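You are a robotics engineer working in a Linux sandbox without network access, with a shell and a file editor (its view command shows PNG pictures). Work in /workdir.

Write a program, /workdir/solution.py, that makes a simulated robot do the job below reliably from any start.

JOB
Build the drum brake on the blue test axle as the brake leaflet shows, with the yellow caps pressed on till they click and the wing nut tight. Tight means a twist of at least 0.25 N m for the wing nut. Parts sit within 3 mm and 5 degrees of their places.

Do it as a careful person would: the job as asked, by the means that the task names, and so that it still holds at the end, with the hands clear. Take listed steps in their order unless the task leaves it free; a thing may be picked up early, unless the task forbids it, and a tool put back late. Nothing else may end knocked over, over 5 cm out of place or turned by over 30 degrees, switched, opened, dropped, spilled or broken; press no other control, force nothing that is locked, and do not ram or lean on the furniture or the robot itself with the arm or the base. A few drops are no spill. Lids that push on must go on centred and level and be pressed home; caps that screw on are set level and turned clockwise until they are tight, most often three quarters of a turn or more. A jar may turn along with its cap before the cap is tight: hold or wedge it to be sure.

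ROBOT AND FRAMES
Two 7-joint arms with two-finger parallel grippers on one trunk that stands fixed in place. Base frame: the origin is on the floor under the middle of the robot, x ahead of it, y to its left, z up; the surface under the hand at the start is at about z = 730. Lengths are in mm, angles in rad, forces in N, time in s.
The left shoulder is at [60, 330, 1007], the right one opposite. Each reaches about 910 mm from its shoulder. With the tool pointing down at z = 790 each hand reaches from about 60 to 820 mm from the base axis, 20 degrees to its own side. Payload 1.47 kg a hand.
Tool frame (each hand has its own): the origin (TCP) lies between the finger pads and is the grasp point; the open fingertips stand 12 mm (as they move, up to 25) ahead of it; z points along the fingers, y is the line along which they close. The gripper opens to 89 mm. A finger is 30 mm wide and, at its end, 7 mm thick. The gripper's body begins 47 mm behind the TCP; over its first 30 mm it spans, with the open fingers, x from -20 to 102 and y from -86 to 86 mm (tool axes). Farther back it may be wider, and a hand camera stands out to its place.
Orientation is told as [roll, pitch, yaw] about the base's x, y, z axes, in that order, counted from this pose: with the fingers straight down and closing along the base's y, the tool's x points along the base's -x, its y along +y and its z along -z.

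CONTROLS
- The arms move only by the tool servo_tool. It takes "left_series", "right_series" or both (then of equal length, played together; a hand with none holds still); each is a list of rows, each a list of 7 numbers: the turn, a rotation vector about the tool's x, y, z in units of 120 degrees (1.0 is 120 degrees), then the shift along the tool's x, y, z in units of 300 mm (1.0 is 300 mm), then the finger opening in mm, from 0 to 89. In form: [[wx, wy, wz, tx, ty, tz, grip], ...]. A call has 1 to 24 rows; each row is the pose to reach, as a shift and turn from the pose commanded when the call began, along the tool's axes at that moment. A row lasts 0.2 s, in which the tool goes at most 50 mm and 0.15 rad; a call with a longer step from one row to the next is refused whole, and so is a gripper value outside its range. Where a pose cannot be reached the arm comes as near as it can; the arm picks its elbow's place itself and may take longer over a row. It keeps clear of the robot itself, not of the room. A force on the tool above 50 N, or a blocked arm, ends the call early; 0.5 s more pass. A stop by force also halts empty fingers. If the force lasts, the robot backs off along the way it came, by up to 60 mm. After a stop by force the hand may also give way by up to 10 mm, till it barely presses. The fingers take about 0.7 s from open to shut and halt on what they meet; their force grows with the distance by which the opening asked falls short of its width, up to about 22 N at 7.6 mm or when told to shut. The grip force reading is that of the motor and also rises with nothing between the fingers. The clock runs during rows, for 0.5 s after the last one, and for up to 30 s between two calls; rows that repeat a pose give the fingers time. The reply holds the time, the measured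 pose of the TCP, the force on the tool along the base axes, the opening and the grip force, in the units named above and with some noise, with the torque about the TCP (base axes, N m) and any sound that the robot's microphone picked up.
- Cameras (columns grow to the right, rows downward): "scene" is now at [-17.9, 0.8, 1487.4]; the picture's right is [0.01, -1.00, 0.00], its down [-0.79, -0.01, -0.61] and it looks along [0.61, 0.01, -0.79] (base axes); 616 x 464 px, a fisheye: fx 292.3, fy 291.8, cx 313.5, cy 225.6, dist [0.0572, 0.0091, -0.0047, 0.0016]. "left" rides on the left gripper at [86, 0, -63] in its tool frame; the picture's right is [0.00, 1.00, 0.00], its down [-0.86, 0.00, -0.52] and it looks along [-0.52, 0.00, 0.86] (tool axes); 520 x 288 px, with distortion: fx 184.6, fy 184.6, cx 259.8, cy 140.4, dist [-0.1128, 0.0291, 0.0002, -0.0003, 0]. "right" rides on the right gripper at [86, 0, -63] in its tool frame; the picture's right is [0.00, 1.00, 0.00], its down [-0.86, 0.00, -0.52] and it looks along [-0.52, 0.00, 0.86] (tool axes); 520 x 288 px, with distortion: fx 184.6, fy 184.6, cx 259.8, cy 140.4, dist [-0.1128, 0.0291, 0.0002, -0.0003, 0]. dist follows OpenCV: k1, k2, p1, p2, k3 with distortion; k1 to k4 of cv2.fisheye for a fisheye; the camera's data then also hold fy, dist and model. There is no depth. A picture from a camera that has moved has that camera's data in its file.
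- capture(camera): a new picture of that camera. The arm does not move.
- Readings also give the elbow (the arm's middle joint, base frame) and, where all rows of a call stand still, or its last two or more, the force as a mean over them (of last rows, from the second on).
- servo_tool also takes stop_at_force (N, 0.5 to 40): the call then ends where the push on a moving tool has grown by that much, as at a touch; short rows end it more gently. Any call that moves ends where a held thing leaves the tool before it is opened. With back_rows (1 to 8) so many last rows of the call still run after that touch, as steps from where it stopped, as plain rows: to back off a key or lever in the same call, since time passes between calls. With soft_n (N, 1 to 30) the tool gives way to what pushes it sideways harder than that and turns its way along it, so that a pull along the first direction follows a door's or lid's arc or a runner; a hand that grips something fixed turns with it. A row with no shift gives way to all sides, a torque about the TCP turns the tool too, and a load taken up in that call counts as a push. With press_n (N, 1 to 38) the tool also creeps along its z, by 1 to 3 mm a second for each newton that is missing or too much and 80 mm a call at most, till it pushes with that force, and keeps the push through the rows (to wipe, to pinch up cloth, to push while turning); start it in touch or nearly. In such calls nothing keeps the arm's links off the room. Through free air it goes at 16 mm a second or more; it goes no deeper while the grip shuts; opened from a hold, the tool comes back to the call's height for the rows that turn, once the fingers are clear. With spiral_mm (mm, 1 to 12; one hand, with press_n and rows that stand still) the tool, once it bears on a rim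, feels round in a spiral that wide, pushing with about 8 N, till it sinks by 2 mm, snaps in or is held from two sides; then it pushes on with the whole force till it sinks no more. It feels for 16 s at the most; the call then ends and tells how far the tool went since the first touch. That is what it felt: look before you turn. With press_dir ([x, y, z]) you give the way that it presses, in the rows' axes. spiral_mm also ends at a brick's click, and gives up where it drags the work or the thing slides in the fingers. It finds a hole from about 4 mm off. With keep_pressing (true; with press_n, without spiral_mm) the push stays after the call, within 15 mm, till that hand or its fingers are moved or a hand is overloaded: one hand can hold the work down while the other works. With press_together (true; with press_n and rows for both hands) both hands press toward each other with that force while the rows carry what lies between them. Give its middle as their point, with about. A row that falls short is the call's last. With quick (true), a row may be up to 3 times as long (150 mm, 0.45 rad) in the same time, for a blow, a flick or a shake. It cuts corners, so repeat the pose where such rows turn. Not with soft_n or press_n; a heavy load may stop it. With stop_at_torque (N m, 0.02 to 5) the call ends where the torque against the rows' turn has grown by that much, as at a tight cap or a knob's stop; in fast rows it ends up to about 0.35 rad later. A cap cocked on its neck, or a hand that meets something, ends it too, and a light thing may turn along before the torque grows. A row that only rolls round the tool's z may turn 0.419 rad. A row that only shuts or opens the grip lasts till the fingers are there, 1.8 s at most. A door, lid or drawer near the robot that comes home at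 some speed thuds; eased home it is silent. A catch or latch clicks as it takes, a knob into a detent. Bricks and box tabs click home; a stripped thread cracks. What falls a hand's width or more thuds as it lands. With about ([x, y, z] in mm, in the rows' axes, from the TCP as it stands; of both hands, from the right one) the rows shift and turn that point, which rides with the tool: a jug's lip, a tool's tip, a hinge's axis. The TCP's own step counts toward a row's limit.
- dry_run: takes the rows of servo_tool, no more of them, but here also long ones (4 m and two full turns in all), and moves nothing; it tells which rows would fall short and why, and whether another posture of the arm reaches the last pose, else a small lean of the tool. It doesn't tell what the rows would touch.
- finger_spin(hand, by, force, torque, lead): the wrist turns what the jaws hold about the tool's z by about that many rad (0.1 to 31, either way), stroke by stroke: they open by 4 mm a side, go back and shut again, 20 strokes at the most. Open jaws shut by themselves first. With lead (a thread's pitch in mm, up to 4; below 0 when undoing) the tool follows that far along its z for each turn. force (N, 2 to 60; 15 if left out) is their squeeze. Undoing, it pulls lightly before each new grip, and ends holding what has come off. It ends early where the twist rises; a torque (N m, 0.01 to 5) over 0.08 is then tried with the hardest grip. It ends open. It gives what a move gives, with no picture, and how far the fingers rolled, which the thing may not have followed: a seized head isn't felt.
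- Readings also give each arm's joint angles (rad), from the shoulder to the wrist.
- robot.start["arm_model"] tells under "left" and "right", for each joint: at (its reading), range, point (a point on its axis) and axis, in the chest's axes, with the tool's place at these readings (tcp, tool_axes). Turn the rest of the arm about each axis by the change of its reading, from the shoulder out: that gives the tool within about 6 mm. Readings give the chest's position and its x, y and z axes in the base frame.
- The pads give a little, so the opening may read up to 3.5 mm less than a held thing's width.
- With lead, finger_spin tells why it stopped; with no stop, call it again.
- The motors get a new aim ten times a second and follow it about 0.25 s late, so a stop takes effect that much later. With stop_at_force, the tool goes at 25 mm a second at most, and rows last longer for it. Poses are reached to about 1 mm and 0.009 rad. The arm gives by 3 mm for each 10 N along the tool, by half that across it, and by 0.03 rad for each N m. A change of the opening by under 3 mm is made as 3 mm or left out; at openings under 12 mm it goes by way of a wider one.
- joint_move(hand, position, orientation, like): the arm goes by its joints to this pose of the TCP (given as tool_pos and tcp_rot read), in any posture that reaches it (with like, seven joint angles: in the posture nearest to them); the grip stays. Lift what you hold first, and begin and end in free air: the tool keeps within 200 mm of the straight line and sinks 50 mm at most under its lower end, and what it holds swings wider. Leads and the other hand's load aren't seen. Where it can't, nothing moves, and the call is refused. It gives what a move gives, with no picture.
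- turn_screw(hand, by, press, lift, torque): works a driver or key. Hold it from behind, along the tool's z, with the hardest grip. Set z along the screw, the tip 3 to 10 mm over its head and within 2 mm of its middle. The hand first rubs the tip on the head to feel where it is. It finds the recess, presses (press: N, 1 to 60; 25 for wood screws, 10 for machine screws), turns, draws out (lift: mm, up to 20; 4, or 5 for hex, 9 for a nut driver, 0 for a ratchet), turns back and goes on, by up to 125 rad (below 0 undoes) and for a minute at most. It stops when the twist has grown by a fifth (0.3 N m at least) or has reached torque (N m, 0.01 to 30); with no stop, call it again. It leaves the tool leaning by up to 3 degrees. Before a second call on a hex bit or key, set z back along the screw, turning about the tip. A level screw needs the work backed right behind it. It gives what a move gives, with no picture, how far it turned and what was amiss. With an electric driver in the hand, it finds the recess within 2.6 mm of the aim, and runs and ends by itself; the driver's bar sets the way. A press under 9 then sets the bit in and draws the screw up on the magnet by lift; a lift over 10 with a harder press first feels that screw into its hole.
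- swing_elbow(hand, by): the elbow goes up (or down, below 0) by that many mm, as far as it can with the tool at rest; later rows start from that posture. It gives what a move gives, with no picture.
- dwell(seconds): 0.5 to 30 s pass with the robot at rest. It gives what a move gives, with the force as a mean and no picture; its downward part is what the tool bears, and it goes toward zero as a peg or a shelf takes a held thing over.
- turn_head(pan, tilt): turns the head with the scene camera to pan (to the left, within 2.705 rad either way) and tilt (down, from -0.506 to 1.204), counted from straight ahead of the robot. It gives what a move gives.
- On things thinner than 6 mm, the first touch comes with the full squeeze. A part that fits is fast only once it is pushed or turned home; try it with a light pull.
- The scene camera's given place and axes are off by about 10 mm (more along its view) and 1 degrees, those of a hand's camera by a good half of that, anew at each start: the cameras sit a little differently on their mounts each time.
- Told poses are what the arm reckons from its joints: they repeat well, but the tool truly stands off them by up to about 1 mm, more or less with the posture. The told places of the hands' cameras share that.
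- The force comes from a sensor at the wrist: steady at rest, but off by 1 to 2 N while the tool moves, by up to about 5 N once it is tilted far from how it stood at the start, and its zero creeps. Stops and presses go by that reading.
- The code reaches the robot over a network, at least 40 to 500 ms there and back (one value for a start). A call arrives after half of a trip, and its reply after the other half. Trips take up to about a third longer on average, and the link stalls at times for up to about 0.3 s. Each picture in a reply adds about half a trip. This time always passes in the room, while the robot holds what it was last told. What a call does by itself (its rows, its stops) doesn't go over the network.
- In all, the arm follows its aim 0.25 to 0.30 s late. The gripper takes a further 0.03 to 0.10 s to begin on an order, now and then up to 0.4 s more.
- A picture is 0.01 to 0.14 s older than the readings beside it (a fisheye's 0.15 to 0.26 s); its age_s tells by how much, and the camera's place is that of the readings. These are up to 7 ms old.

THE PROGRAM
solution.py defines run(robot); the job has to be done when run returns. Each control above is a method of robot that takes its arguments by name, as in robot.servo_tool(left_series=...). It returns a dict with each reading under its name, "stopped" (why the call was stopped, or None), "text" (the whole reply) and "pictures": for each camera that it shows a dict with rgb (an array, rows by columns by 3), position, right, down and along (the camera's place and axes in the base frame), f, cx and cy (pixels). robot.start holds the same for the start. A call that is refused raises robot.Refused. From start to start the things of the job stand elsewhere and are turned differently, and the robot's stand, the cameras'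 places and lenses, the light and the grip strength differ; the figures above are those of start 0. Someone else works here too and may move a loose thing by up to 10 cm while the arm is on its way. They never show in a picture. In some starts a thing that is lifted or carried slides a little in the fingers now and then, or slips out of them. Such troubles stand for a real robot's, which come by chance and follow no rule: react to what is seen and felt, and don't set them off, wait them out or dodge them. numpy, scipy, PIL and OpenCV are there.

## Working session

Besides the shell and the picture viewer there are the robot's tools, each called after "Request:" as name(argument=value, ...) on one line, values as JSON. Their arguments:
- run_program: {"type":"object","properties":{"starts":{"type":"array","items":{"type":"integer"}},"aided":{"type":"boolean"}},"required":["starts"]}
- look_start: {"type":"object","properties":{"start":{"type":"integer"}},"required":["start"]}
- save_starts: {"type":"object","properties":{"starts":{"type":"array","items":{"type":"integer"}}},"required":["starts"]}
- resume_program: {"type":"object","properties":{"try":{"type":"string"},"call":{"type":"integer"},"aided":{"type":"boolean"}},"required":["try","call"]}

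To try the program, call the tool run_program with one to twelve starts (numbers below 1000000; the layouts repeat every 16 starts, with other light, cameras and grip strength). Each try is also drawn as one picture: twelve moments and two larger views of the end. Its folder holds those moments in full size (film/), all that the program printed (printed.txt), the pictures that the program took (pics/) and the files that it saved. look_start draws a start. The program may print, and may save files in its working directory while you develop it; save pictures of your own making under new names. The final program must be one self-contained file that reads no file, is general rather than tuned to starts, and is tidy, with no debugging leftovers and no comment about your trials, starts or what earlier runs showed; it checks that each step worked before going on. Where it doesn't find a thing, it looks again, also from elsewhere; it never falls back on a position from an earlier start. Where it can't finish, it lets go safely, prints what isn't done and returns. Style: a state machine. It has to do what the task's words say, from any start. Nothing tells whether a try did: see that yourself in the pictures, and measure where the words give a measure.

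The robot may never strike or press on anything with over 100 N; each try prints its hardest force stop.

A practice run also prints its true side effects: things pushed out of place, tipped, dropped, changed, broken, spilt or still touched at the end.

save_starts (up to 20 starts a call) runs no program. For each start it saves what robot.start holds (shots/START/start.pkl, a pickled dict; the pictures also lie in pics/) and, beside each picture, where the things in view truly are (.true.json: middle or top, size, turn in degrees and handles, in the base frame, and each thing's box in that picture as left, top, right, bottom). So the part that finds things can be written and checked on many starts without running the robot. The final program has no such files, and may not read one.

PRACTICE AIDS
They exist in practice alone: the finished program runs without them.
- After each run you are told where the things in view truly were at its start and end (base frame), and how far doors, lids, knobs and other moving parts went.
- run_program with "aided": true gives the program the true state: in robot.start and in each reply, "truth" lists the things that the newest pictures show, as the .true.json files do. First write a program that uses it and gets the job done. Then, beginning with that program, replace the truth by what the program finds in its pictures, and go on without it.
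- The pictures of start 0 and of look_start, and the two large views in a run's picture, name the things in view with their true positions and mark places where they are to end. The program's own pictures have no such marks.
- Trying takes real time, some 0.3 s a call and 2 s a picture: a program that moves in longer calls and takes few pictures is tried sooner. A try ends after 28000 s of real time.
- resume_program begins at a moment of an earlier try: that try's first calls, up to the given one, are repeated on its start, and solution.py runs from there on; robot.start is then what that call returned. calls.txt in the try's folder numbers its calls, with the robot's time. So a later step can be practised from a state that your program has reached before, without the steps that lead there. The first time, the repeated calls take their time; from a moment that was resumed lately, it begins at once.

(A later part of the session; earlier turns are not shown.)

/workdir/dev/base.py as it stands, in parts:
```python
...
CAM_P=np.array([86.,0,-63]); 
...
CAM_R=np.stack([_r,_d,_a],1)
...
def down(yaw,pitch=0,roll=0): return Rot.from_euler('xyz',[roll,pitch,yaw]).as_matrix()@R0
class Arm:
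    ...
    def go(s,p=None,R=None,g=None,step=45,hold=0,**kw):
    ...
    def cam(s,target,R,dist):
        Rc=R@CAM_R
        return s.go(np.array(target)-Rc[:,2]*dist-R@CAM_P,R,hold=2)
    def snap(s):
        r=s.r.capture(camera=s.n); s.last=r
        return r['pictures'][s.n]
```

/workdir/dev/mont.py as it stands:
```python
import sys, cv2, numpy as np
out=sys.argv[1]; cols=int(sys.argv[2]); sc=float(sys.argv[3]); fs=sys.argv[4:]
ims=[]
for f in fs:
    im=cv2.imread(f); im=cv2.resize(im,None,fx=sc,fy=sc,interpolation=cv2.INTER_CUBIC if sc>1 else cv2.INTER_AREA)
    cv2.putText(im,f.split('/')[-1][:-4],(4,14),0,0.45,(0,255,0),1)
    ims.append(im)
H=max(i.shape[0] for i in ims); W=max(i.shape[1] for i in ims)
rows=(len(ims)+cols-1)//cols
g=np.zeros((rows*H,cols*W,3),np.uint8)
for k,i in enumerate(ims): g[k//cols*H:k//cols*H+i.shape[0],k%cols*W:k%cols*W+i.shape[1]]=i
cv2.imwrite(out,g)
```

View /workdir/pics/m.png

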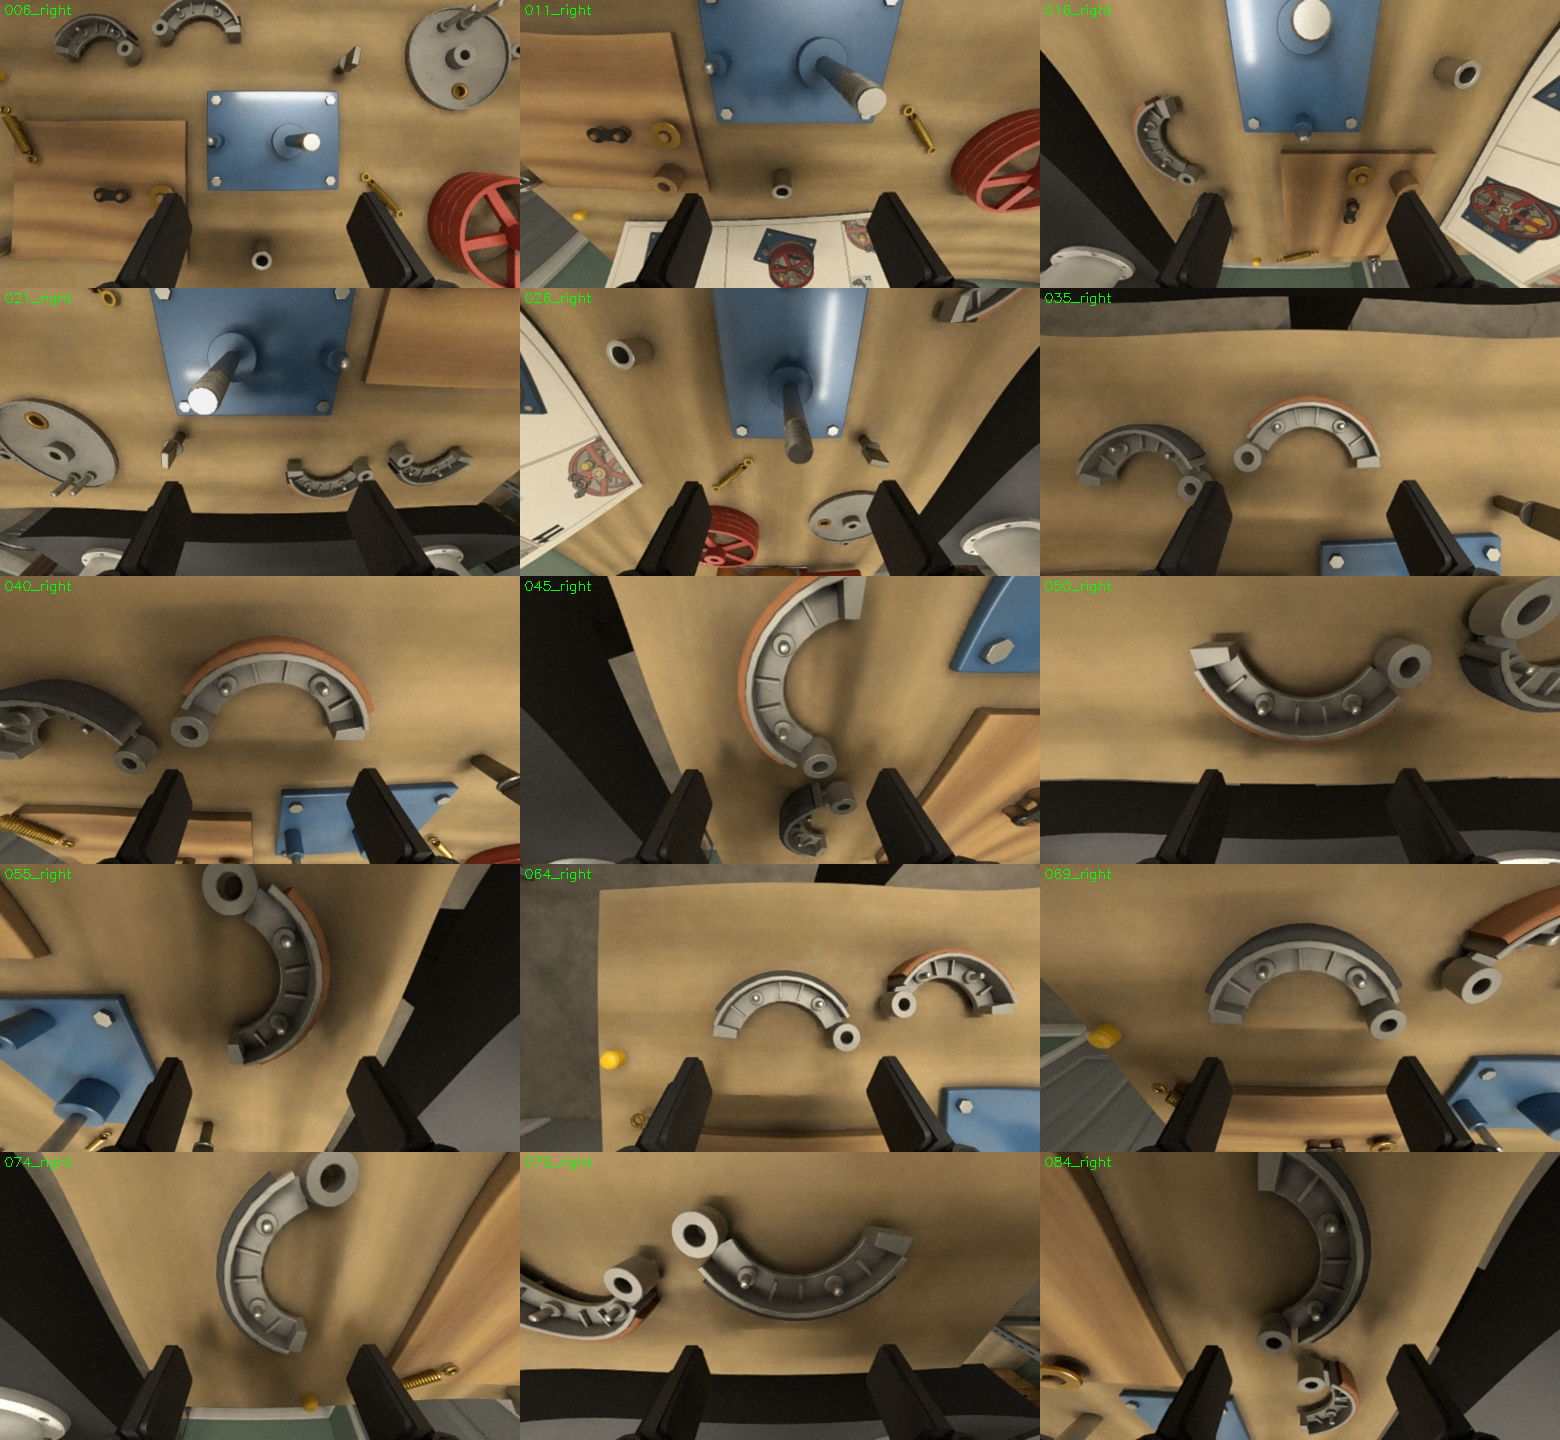

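View /workdir/pics/m2.png

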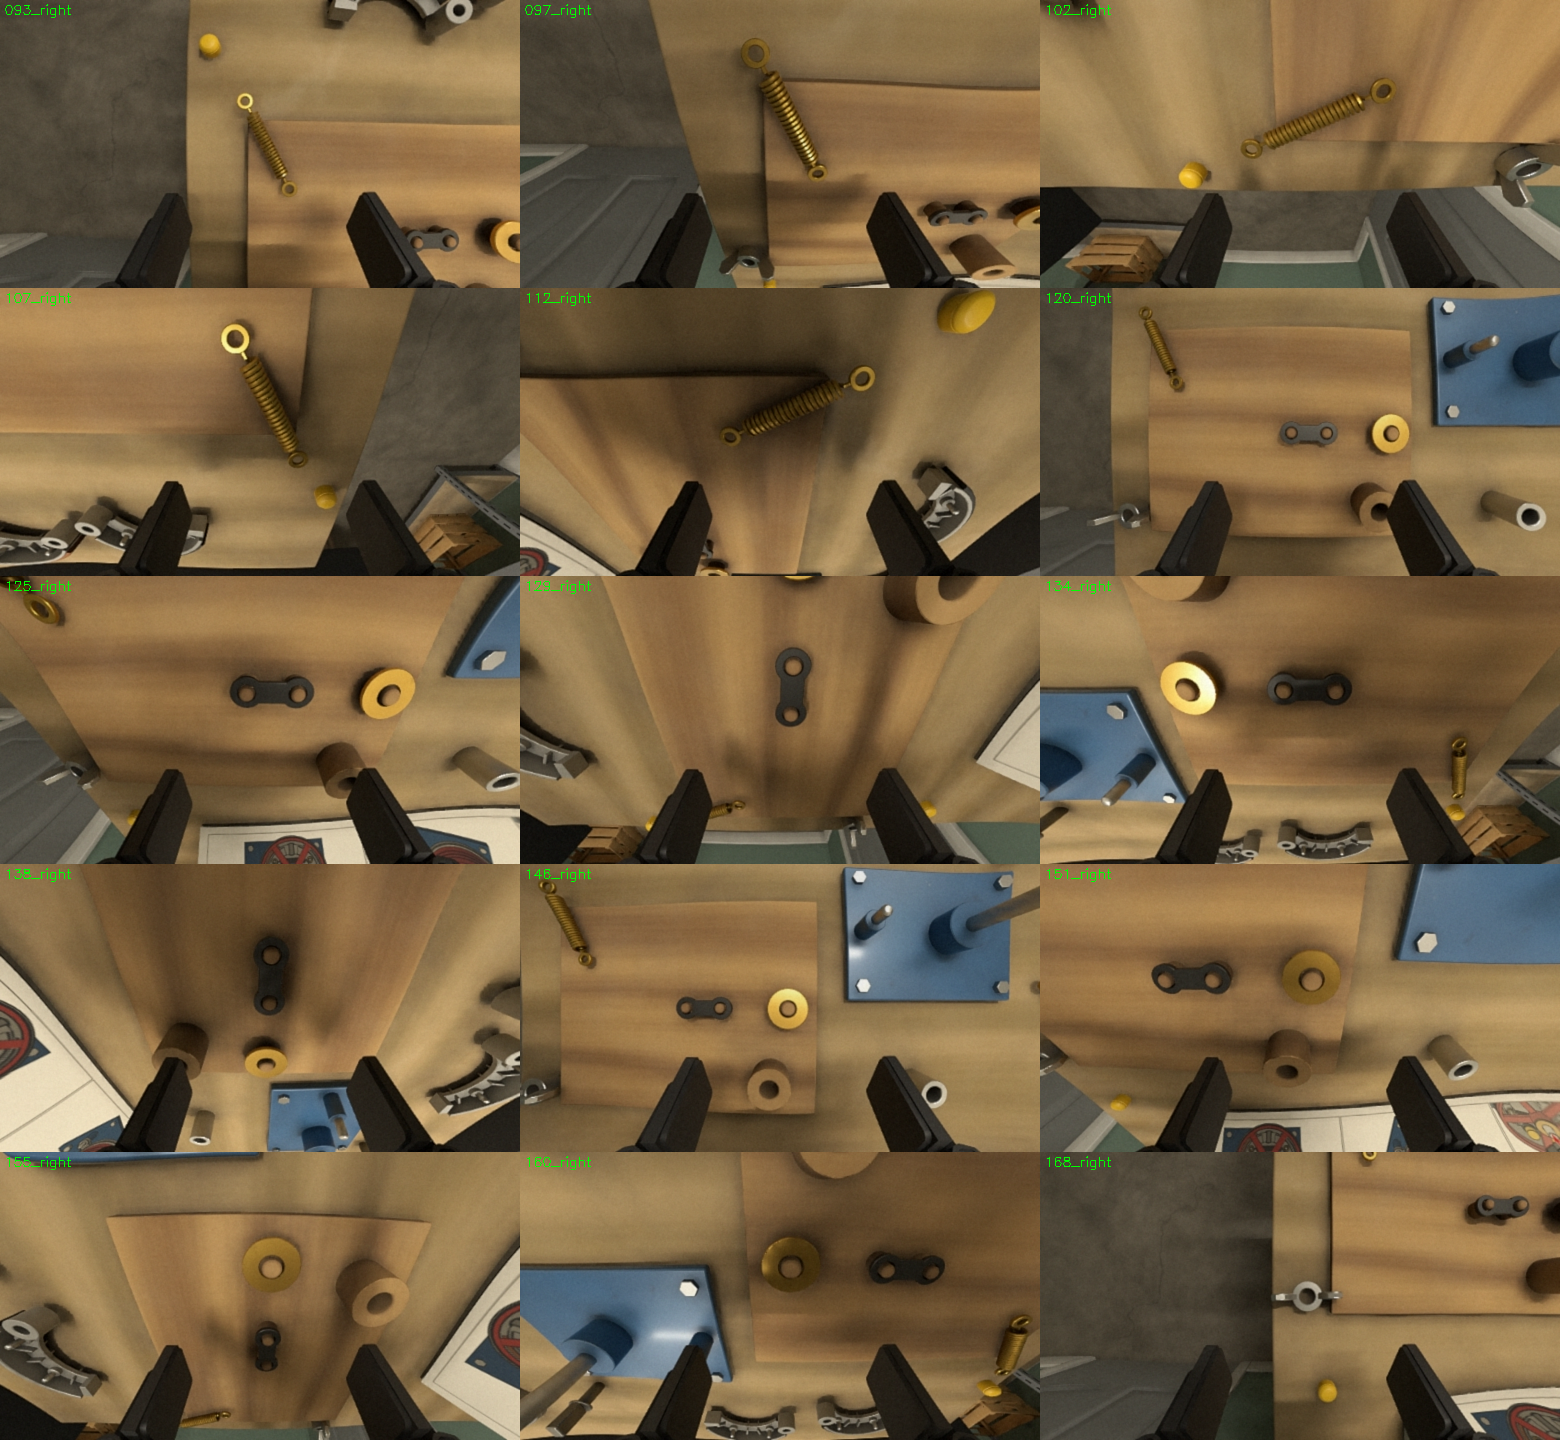

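View /workdir/pics/m3.png

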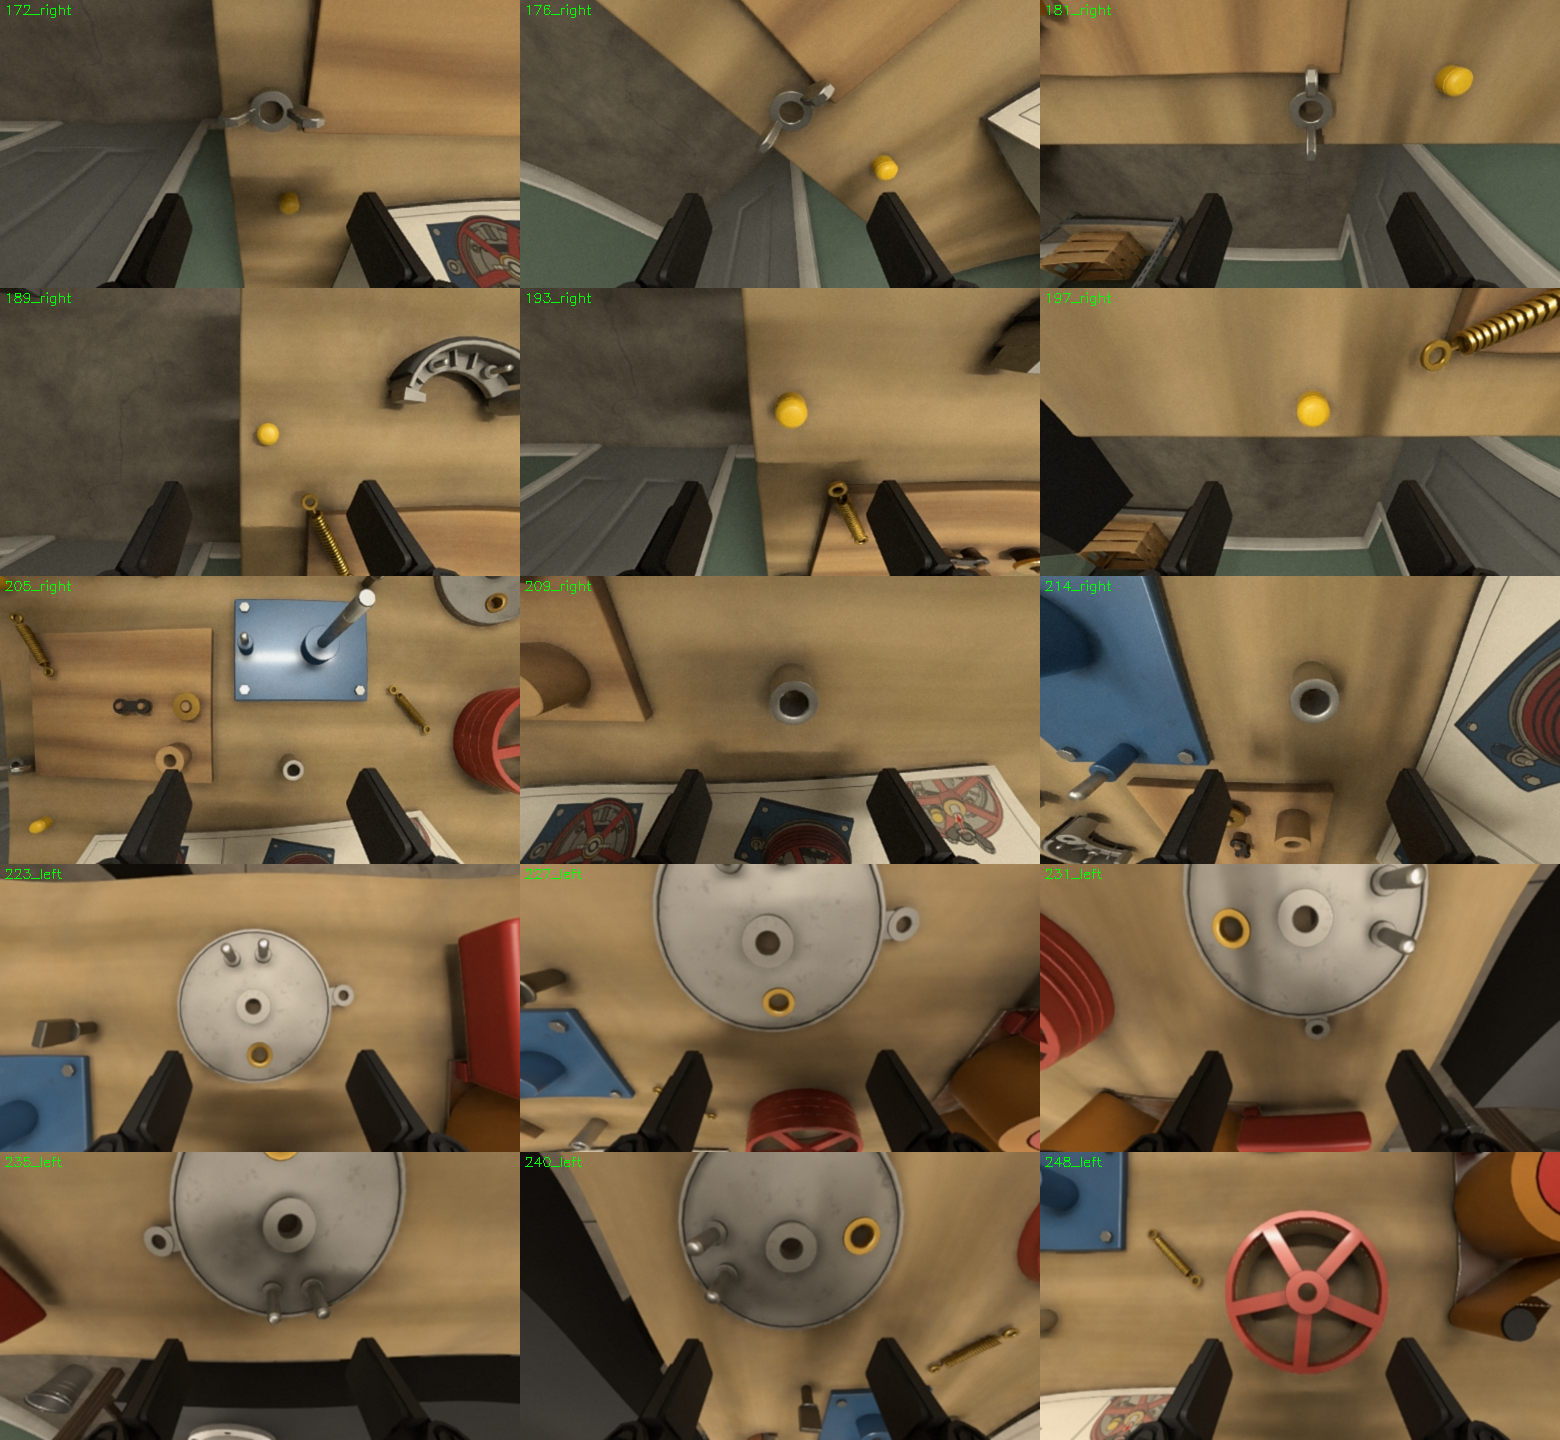

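View /workdir/pics/m4.png

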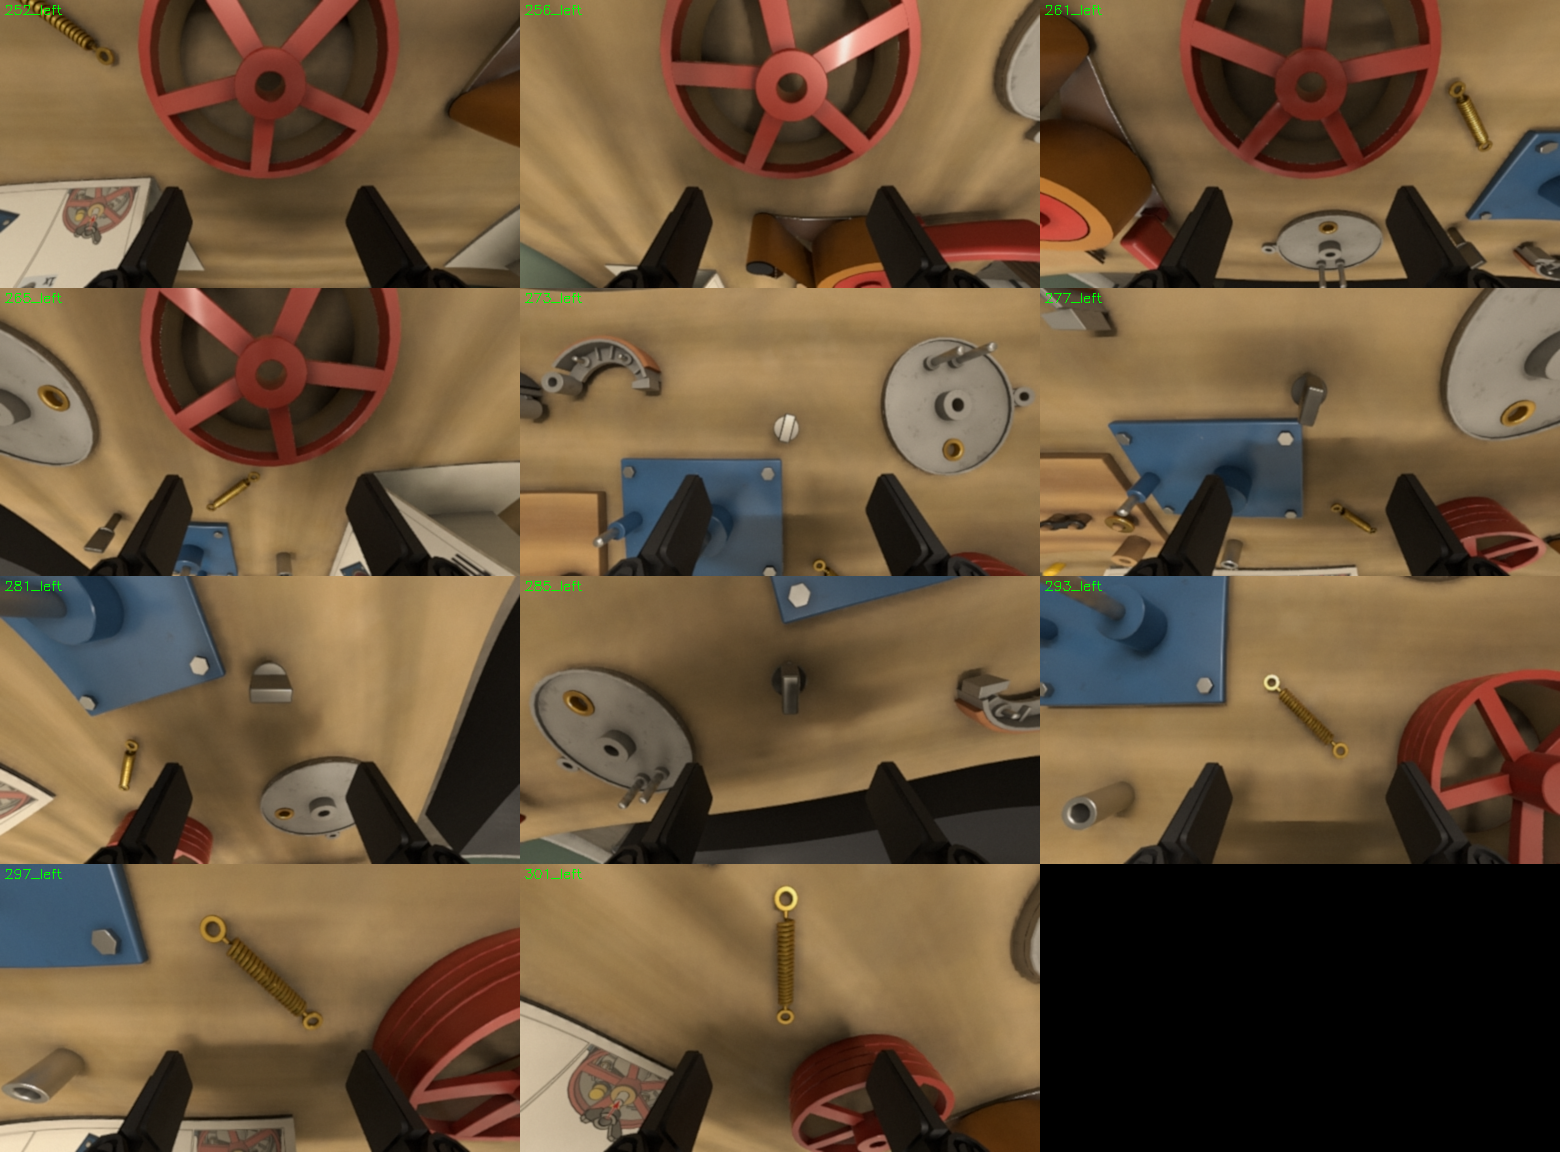

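```bash
cd /workdir; python3 -c "import torch" ; python3 -c "import numba"; python3 -c "import sklearn"; python3 -c "import mujoco"; python3 -c "import matplotlib; print('mpl')"; which gcc; python3 --version
cat > dev/crop.py <<'E'
import sys, cv2, numpy as np, glob
# crop.py out run cols scale  name:x:y:w:h ...
out,run,cols,sc=sys.argv[1],sys.argv[2],int(sys.argv[3]),float(sys.argv[4])
ims=[]
for a in sys.argv[5:]:
    n,x,y,w,h=a.split(':'); x,y,w,h=map(int,(x,y,w,h))
    f=glob.glob(f'/workdir/runs/{run}*/pics/{n}*.png')[0]
    im=cv2.imread(f); im=cv2.getRectSubPix(im,(w,h),(x,y))
    im=(255*(im/255.)**0.8).astype(np.uint8)
    im=cv2.resize(im,None,fx=sc,fy=sc,interpolation=cv2.INTER_LANCZOS4); cv2.putText(im,n,(4,14),0,0.45,(0,255,0),1); ims.append(im)
H=max(i.shape[0] for i in ims); W=max(i.shape[1] for i in ims)
g=np.zeros(((len(ims)+cols-1)//cols*H,cols*W,3),np.uint8)
for k,i in enumerate(ims): g[k//cols*H:k//cols*H+i.shape[0],k%cols*W:k%cols*W+i.shape[1]]=i
cv2.imwrite(out,g)
E
python3 dev/crop.py pics/m.png 005 2 3.2 050:275:110:250:150 079:275:110:250:150 040:275:110:250:150 069:275:110:250:150
```

```text
Python 3.13.15Traceback (most recent call last):
  File "<string>", line 1, in <module>
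    import torch
ModuleNotFoundError: No module named 'torch'
Traceback (most recent call last):
  File "<string>", line 1, in <module>
    import numba
ModuleNotFoundError: No module named 'numba'
Traceback (most recent call last):
  File "<string>", line 1, in <module>
    import sklearn
ModuleNotFoundError: No module named 'sklearn'
Traceback (most recent call last):
  File "<string>", line 1, in <module>
    import matplotlib; print('mpl')
    ^^^^^^^^^^^^^^^^^
ModuleNotFoundError: No module named 'matplotlib'
which: no gcc in (/usr/local/sbin:/usr/local/bin:/usr/sbin:/usr/bin:/sbin:/bin)
```

View /workdir/pics/m.png

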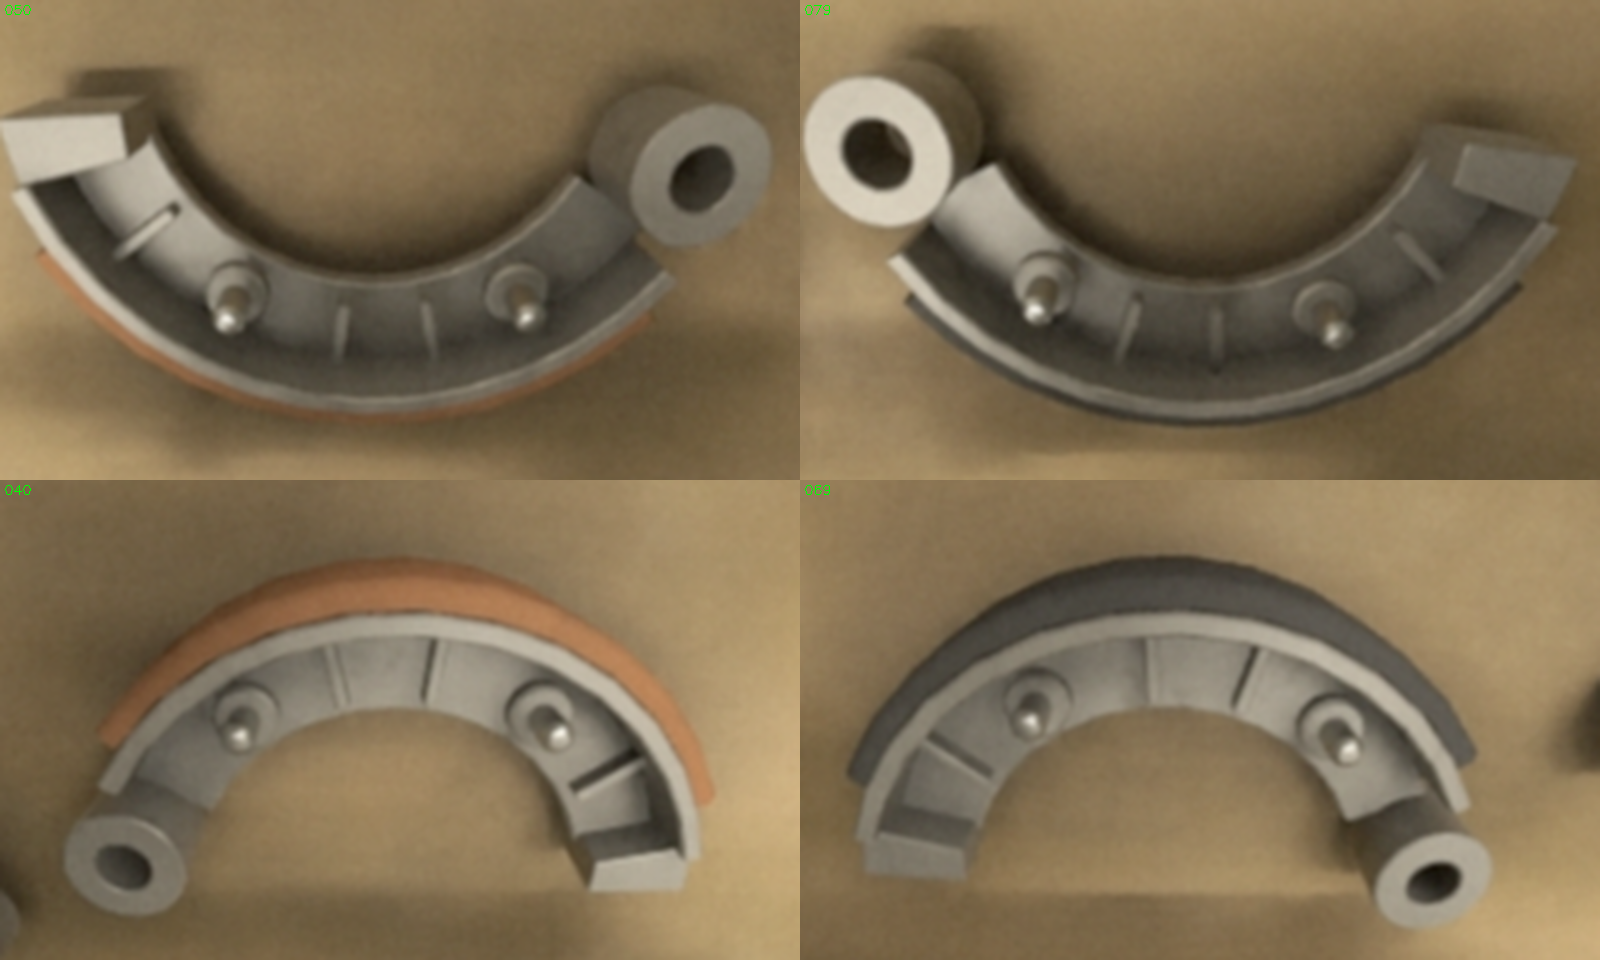

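```bash
cd /workdir/dev && cat > ex4.py <<'E'
def run(robot):
    L=Arm(robot,'left'); R=Arm(robot,'right')
    L.go([300,400,1050])
    # fingertip height against opening
    R.go([400,-160,800],down(np.radians(-90)))
    R.go([395,-180,790])
    for g in [0,10,20,30,45,60,89]:
        R.go([395,-180,765],g=g,hold=4); R.snap()
        r=R.go([395,-180,735],step=3,stop_at_force=3)
        print(g,r['right_gripper_width'],r['right_tool_pos'],r['right_wrist_force'],r['stopped'])
        r=robot.dwell(seconds=0.5); print('   ',r['right_tool_pos'],r['right_wrist_force'])
        R.go([395,-180,770])
    # side views
    R.go([400,-160,900],down(0),g=0)
    for tgt,yaw,pitch,d in [([460,60,790],90,-30,220),([460,60,790],45,-30,200),([375,116,752],60,-30,160),([375,116,752],20,-30,160),([523,-120,748],0,-35,165),([523,-120,748],60,-35,165),([596,-311,745],0,-30,150),([596,-311,745],-20,-35,150),([452,-276,745],-60,-30,150),([334,-175,741],-180,-30,150),([334,-175,741],-90,-30,150)]:
        Rr=down(np.radians(yaw),np.radians(pitch)); Rc=Rr@CAM_R
        p=np.array(tgt)-Rc[:,2]*d-Rr@CAM_P; p[2]+=30
        print(p)
        R.go([R.p[0],R.p[1],900]); R.go([p[0],p[1],900],Rr); R.go(p,hold=2); R.snap()
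    R.go([R.p[0],R.p[1],950]); R.go([400,-250,950],down(np.radians(-90))); R.go([400,-250,950],down(0))
    # the left gripper as the right camera sees it
    L.go([420,60,900],down(np.radians(90)))
    Rr=down(np.radians(90),np.radians(-59))
    R.go([420,-250,950],down(np.radians(45),np.radians(-30)),g=89)
    R.cam([420,60,935],Rr,240)
    for yaw in [90,180,270]:
        for g in [89,40,0]:
            L.go([420,60,900],down(np.radians(yaw)),g=g,hold=4); R.snap()
E
cat base.py ex4.py > ../solution.py
```

```text
(no output)
```

Request:
run_program(starts=[0])

```text
start 0: the program ran to its end; ended at 142 s after 107 calls; force stops 0; side effects: none; picture: runs/006_start0/film.png
truly, at the start (base frame, mm): backing plate middle [354.0, 282.0, 749.0], turned 97.0 degrees; brake cam middle [375.0, 116.0, 752.0], turned 75.0 degrees; leading shoe middle [314.0, -53.0, 741.0], turned -180.0 degrees; trailing shoe middle [334.0, -175.0, 741.0], turned -5.0 degrees; return spring middle [528.0, 171.0, 735.0], turned 45.0 degrees; return spring middle [452.0, -276.0, 745.0], turned -153.0 degrees; link plate middle [523.0, -154.0, 749.0], turned -91.0 degrees; axle sleeve middle [590.0, 21.0, 744.0], turned 95.0 degrees; brake drum middle [564.0, 301.0, 756.0], turned -96.0 degrees; axle washer middle [524.0, -91.0, 749.0], turned -91.0 degrees; pin cap middle [674.0, -294.0, 736.0], turned -129.0 degrees; pin cap middle [376.0, -319.0, 736.0], turned 67.0 degrees; wing nut middle [596.0, -311.0, 744.0], turned 92.0 degrees; brake parts board middle [523.0, -179.0, 747.0], turned -91.0 degrees
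truly, at the end (base frame, mm): backing plate middle [354.0, 282.0, 749.0], turned 97.0 degrees; brake cam middle [375.0, 116.0, 752.0], turned 75.0 degrees; leading shoe middle [314.0, -53.0, 741.0], turned -180.0 degrees; trailing shoe middle [334.0, -175.0, 741.0], turned -5.0 degrees; return spring middle [528.0, 171.0, 735.0], turned 45.0 degrees; return spring middle [452.0, -276.0, 745.0], turned -153.0 degrees; link plate middle [523.0, -154.0, 749.0], turned -91.0 degrees; axle sleeve middle [590.0, 21.0, 744.0], turned 95.0 degrees; brake drum middle [564.0, 301.0, 756.0], turned -96.0 degrees; axle washer middle [524.0, -91.0, 749.0], turned -91.0 degrees; pin cap middle [674.0, -294.0, 736.0], turned -129.0 degrees; pin cap middle [376.0, -319.0, 736.0], turned 67.0 degrees; wing nut middle [596.0, -311.0, 744.0], turned 92.0 degrees; brake parts board middle [523.0, -179.0, 747.0], turned -91.0 degrees; brake leaflet middle [769.0, -9.0, 863.0], turned -86.0 degrees
truly, parts that move: brown carton right bottom flap turns from 90 (shut) to 0 (open) degrees: -0 at the start, -0 to -0 on the way, -0 at the end
.1]
!! right stopped in row 5 (right hand): the force on the tool changed by as much as was asked; the commanded pose now lies on the row's line, as far along as the tool got [ 395.1 -179.7  755. ] [ 395. -180.  735.]
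30 30.0 [395.1, -179.7, 755.0] [-0.1, 0.2, 0.7] stopped in row 5 (right hand): the force on the tool changed by as much as was asked; the commanded pose now lies on the row's line, as far along as the tool got
    [394.9, -179.7, 755.0] [0.1, 0.2, 0.5]
!! right stopped in row 6 (right hand): the force on the tool changed by as much as was asked; the commanded pose now lies on the row's line, as far along as the tool got [ 394.9 -180.   753.6] [ 395. -180.  735.]
45 44.7 [394.9, -180.0, 753.6] [-0.1, -0.1, 0.8] stopped in row 6 (right hand): the force on the tool changed by as much as was asked; the commanded pose now lies on the row's line, as far along as the tool got
    [394.8, -180.0, 753.7] [0.1, 0.0, 0.6]
!! right stopped in row 6 (right hand): the force on the tool changed by as much as was asked; the commanded pose now lies on the row's line, as far along as the tool got [ 395.1 -180.3  753.1] [ 395. -180.  735.]
60 60.0 [395.1, -180.3, 753.1] [0.3, -0.4, 1.1] stopped in row 6 (right hand): the force on the tool changed by as much as was asked; the commanded pose now lies on the row's line, as far along as the tool got
    [395.1, -180.0, 753.2] [0.0, -0.5, 1.1]
!! right stopped in row 6 (right hand): the force on the tool changed by as much as was asked; the commanded pose now lies on the row's line, as far along as the tool got [ 395.2 -179.   752.1] [ 395. -180.  735.]
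89 88.8 [395.2, -179.0, 752.1] [-0.2, 0.1, 1.5] stopped in row 6 (right hand): the force on the tool changed by as much as was asked; the commanded pose now lies on the row's line, as far along as the tool got
    [395.2, -179.1, 752.2] [-0.2, 0.4, 1.1]
[460.         -26.77291261 914.50709337]
!! right None [450.  -49.2 898.9] [460.         -26.77291261 900.        ]
[411.03279489  11.03279489 904.86466666]
[357.89778424  86.37809338 847.57981324]
[342.8583481  104.30139543 847.57981324]
[ 478.63593427 -120.          842.36877946]
[ 500.81796714 -158.42040793  842.36877946]
[ 570.55698199 -311.          835.75859988]
[ 567.2062577  -300.51993487  833.30988994]
[ 439.278491   -253.96570006  835.75859988]
[ 359.44301801 -175.          831.75859988]
[ 334.         -149.55698199  831.75859988]
!! right None [ 418.8 -184.1  960.8] [420.         -81.71179854 975.52764482]
```

```bash
cd /workdir; grep -v '^!!' runs/006_start0/printed.txt | cut -c1-70 | head -14; fs=($(ls runs/006_start0/pics/*.png | tail -n +4)); python3 dev/mont.py pics/m.png 3 1 ${fs[@]:0:7:2} ${fs[@]:0:1} ${fs[@]:3:1} ${fs[@]:7:11} 2>/dev/null || python3 dev/mont.py pics/m.png 3 1 ${fs[0]} ${fs[3]} ${fs[5]} ${fs[@]:7:11};  python3 dev/mont.py pics/m2.png 3 1 ${fs[@]:18:9}
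```

```text
0 0.0 [395.9, -179.7, 754.4] [0.2, -0.3, 0.7] stopped in row 6 (right 
    [395.1, -179.6, 754.3] [0.1, 0.0, 0.1]
10 9.9 [394.7, -180.8, 755.2] [0.1, 0.1, 0.3] stopped in row 5 (right 
    [394.4, -180.7, 755.2] [0.2, -0.2, 0.4]
20 20.1 [394.7, -180.2, 755.4] [-0.2, -0.1, 0.4] stopped in row 5 (rig
    [394.5, -180.0, 755.4] [-0.1, 0.0, 0.1]
30 30.0 [395.1, -179.7, 755.0] [-0.1, 0.2, 0.7] stopped in row 5 (righ
    [394.9, -179.7, 755.0] [0.1, 0.2, 0.5]
45 44.7 [394.9, -180.0, 753.6] [-0.1, -0.1, 0.8] stopped in row 6 (rig
    [394.8, -180.0, 753.7] [0.1, 0.0, 0.6]
60 60.0 [395.1, -180.3, 753.1] [0.3, -0.4, 1.1] stopped in row 6 (righ
    [395.1, -180.0, 753.2] [0.0, -0.5, 1.1]
89 88.8 [395.2, -179.0, 752.1] [-0.2, 0.1, 1.5] stopped in row 6 (righ
    [395.2, -179.1, 752.2] [-0.2, 0.4, 1.1]bash: fs[@]: 7:2: arithmetic syntax error in expression (error token is ":2")
```

```bash
cd /workdir; fs=($(ls runs/006_start0/pics/*.png | tail -n +4)); python3 dev/mont.py pics/m.png 3 1 ${fs[0]} ${fs[3]} ${fs[5]} ${fs[@]:7:12};  python3 dev/mont.py pics/m2.png 3 1 ${fs[@]:18:9}
```

```text
(no output)
```

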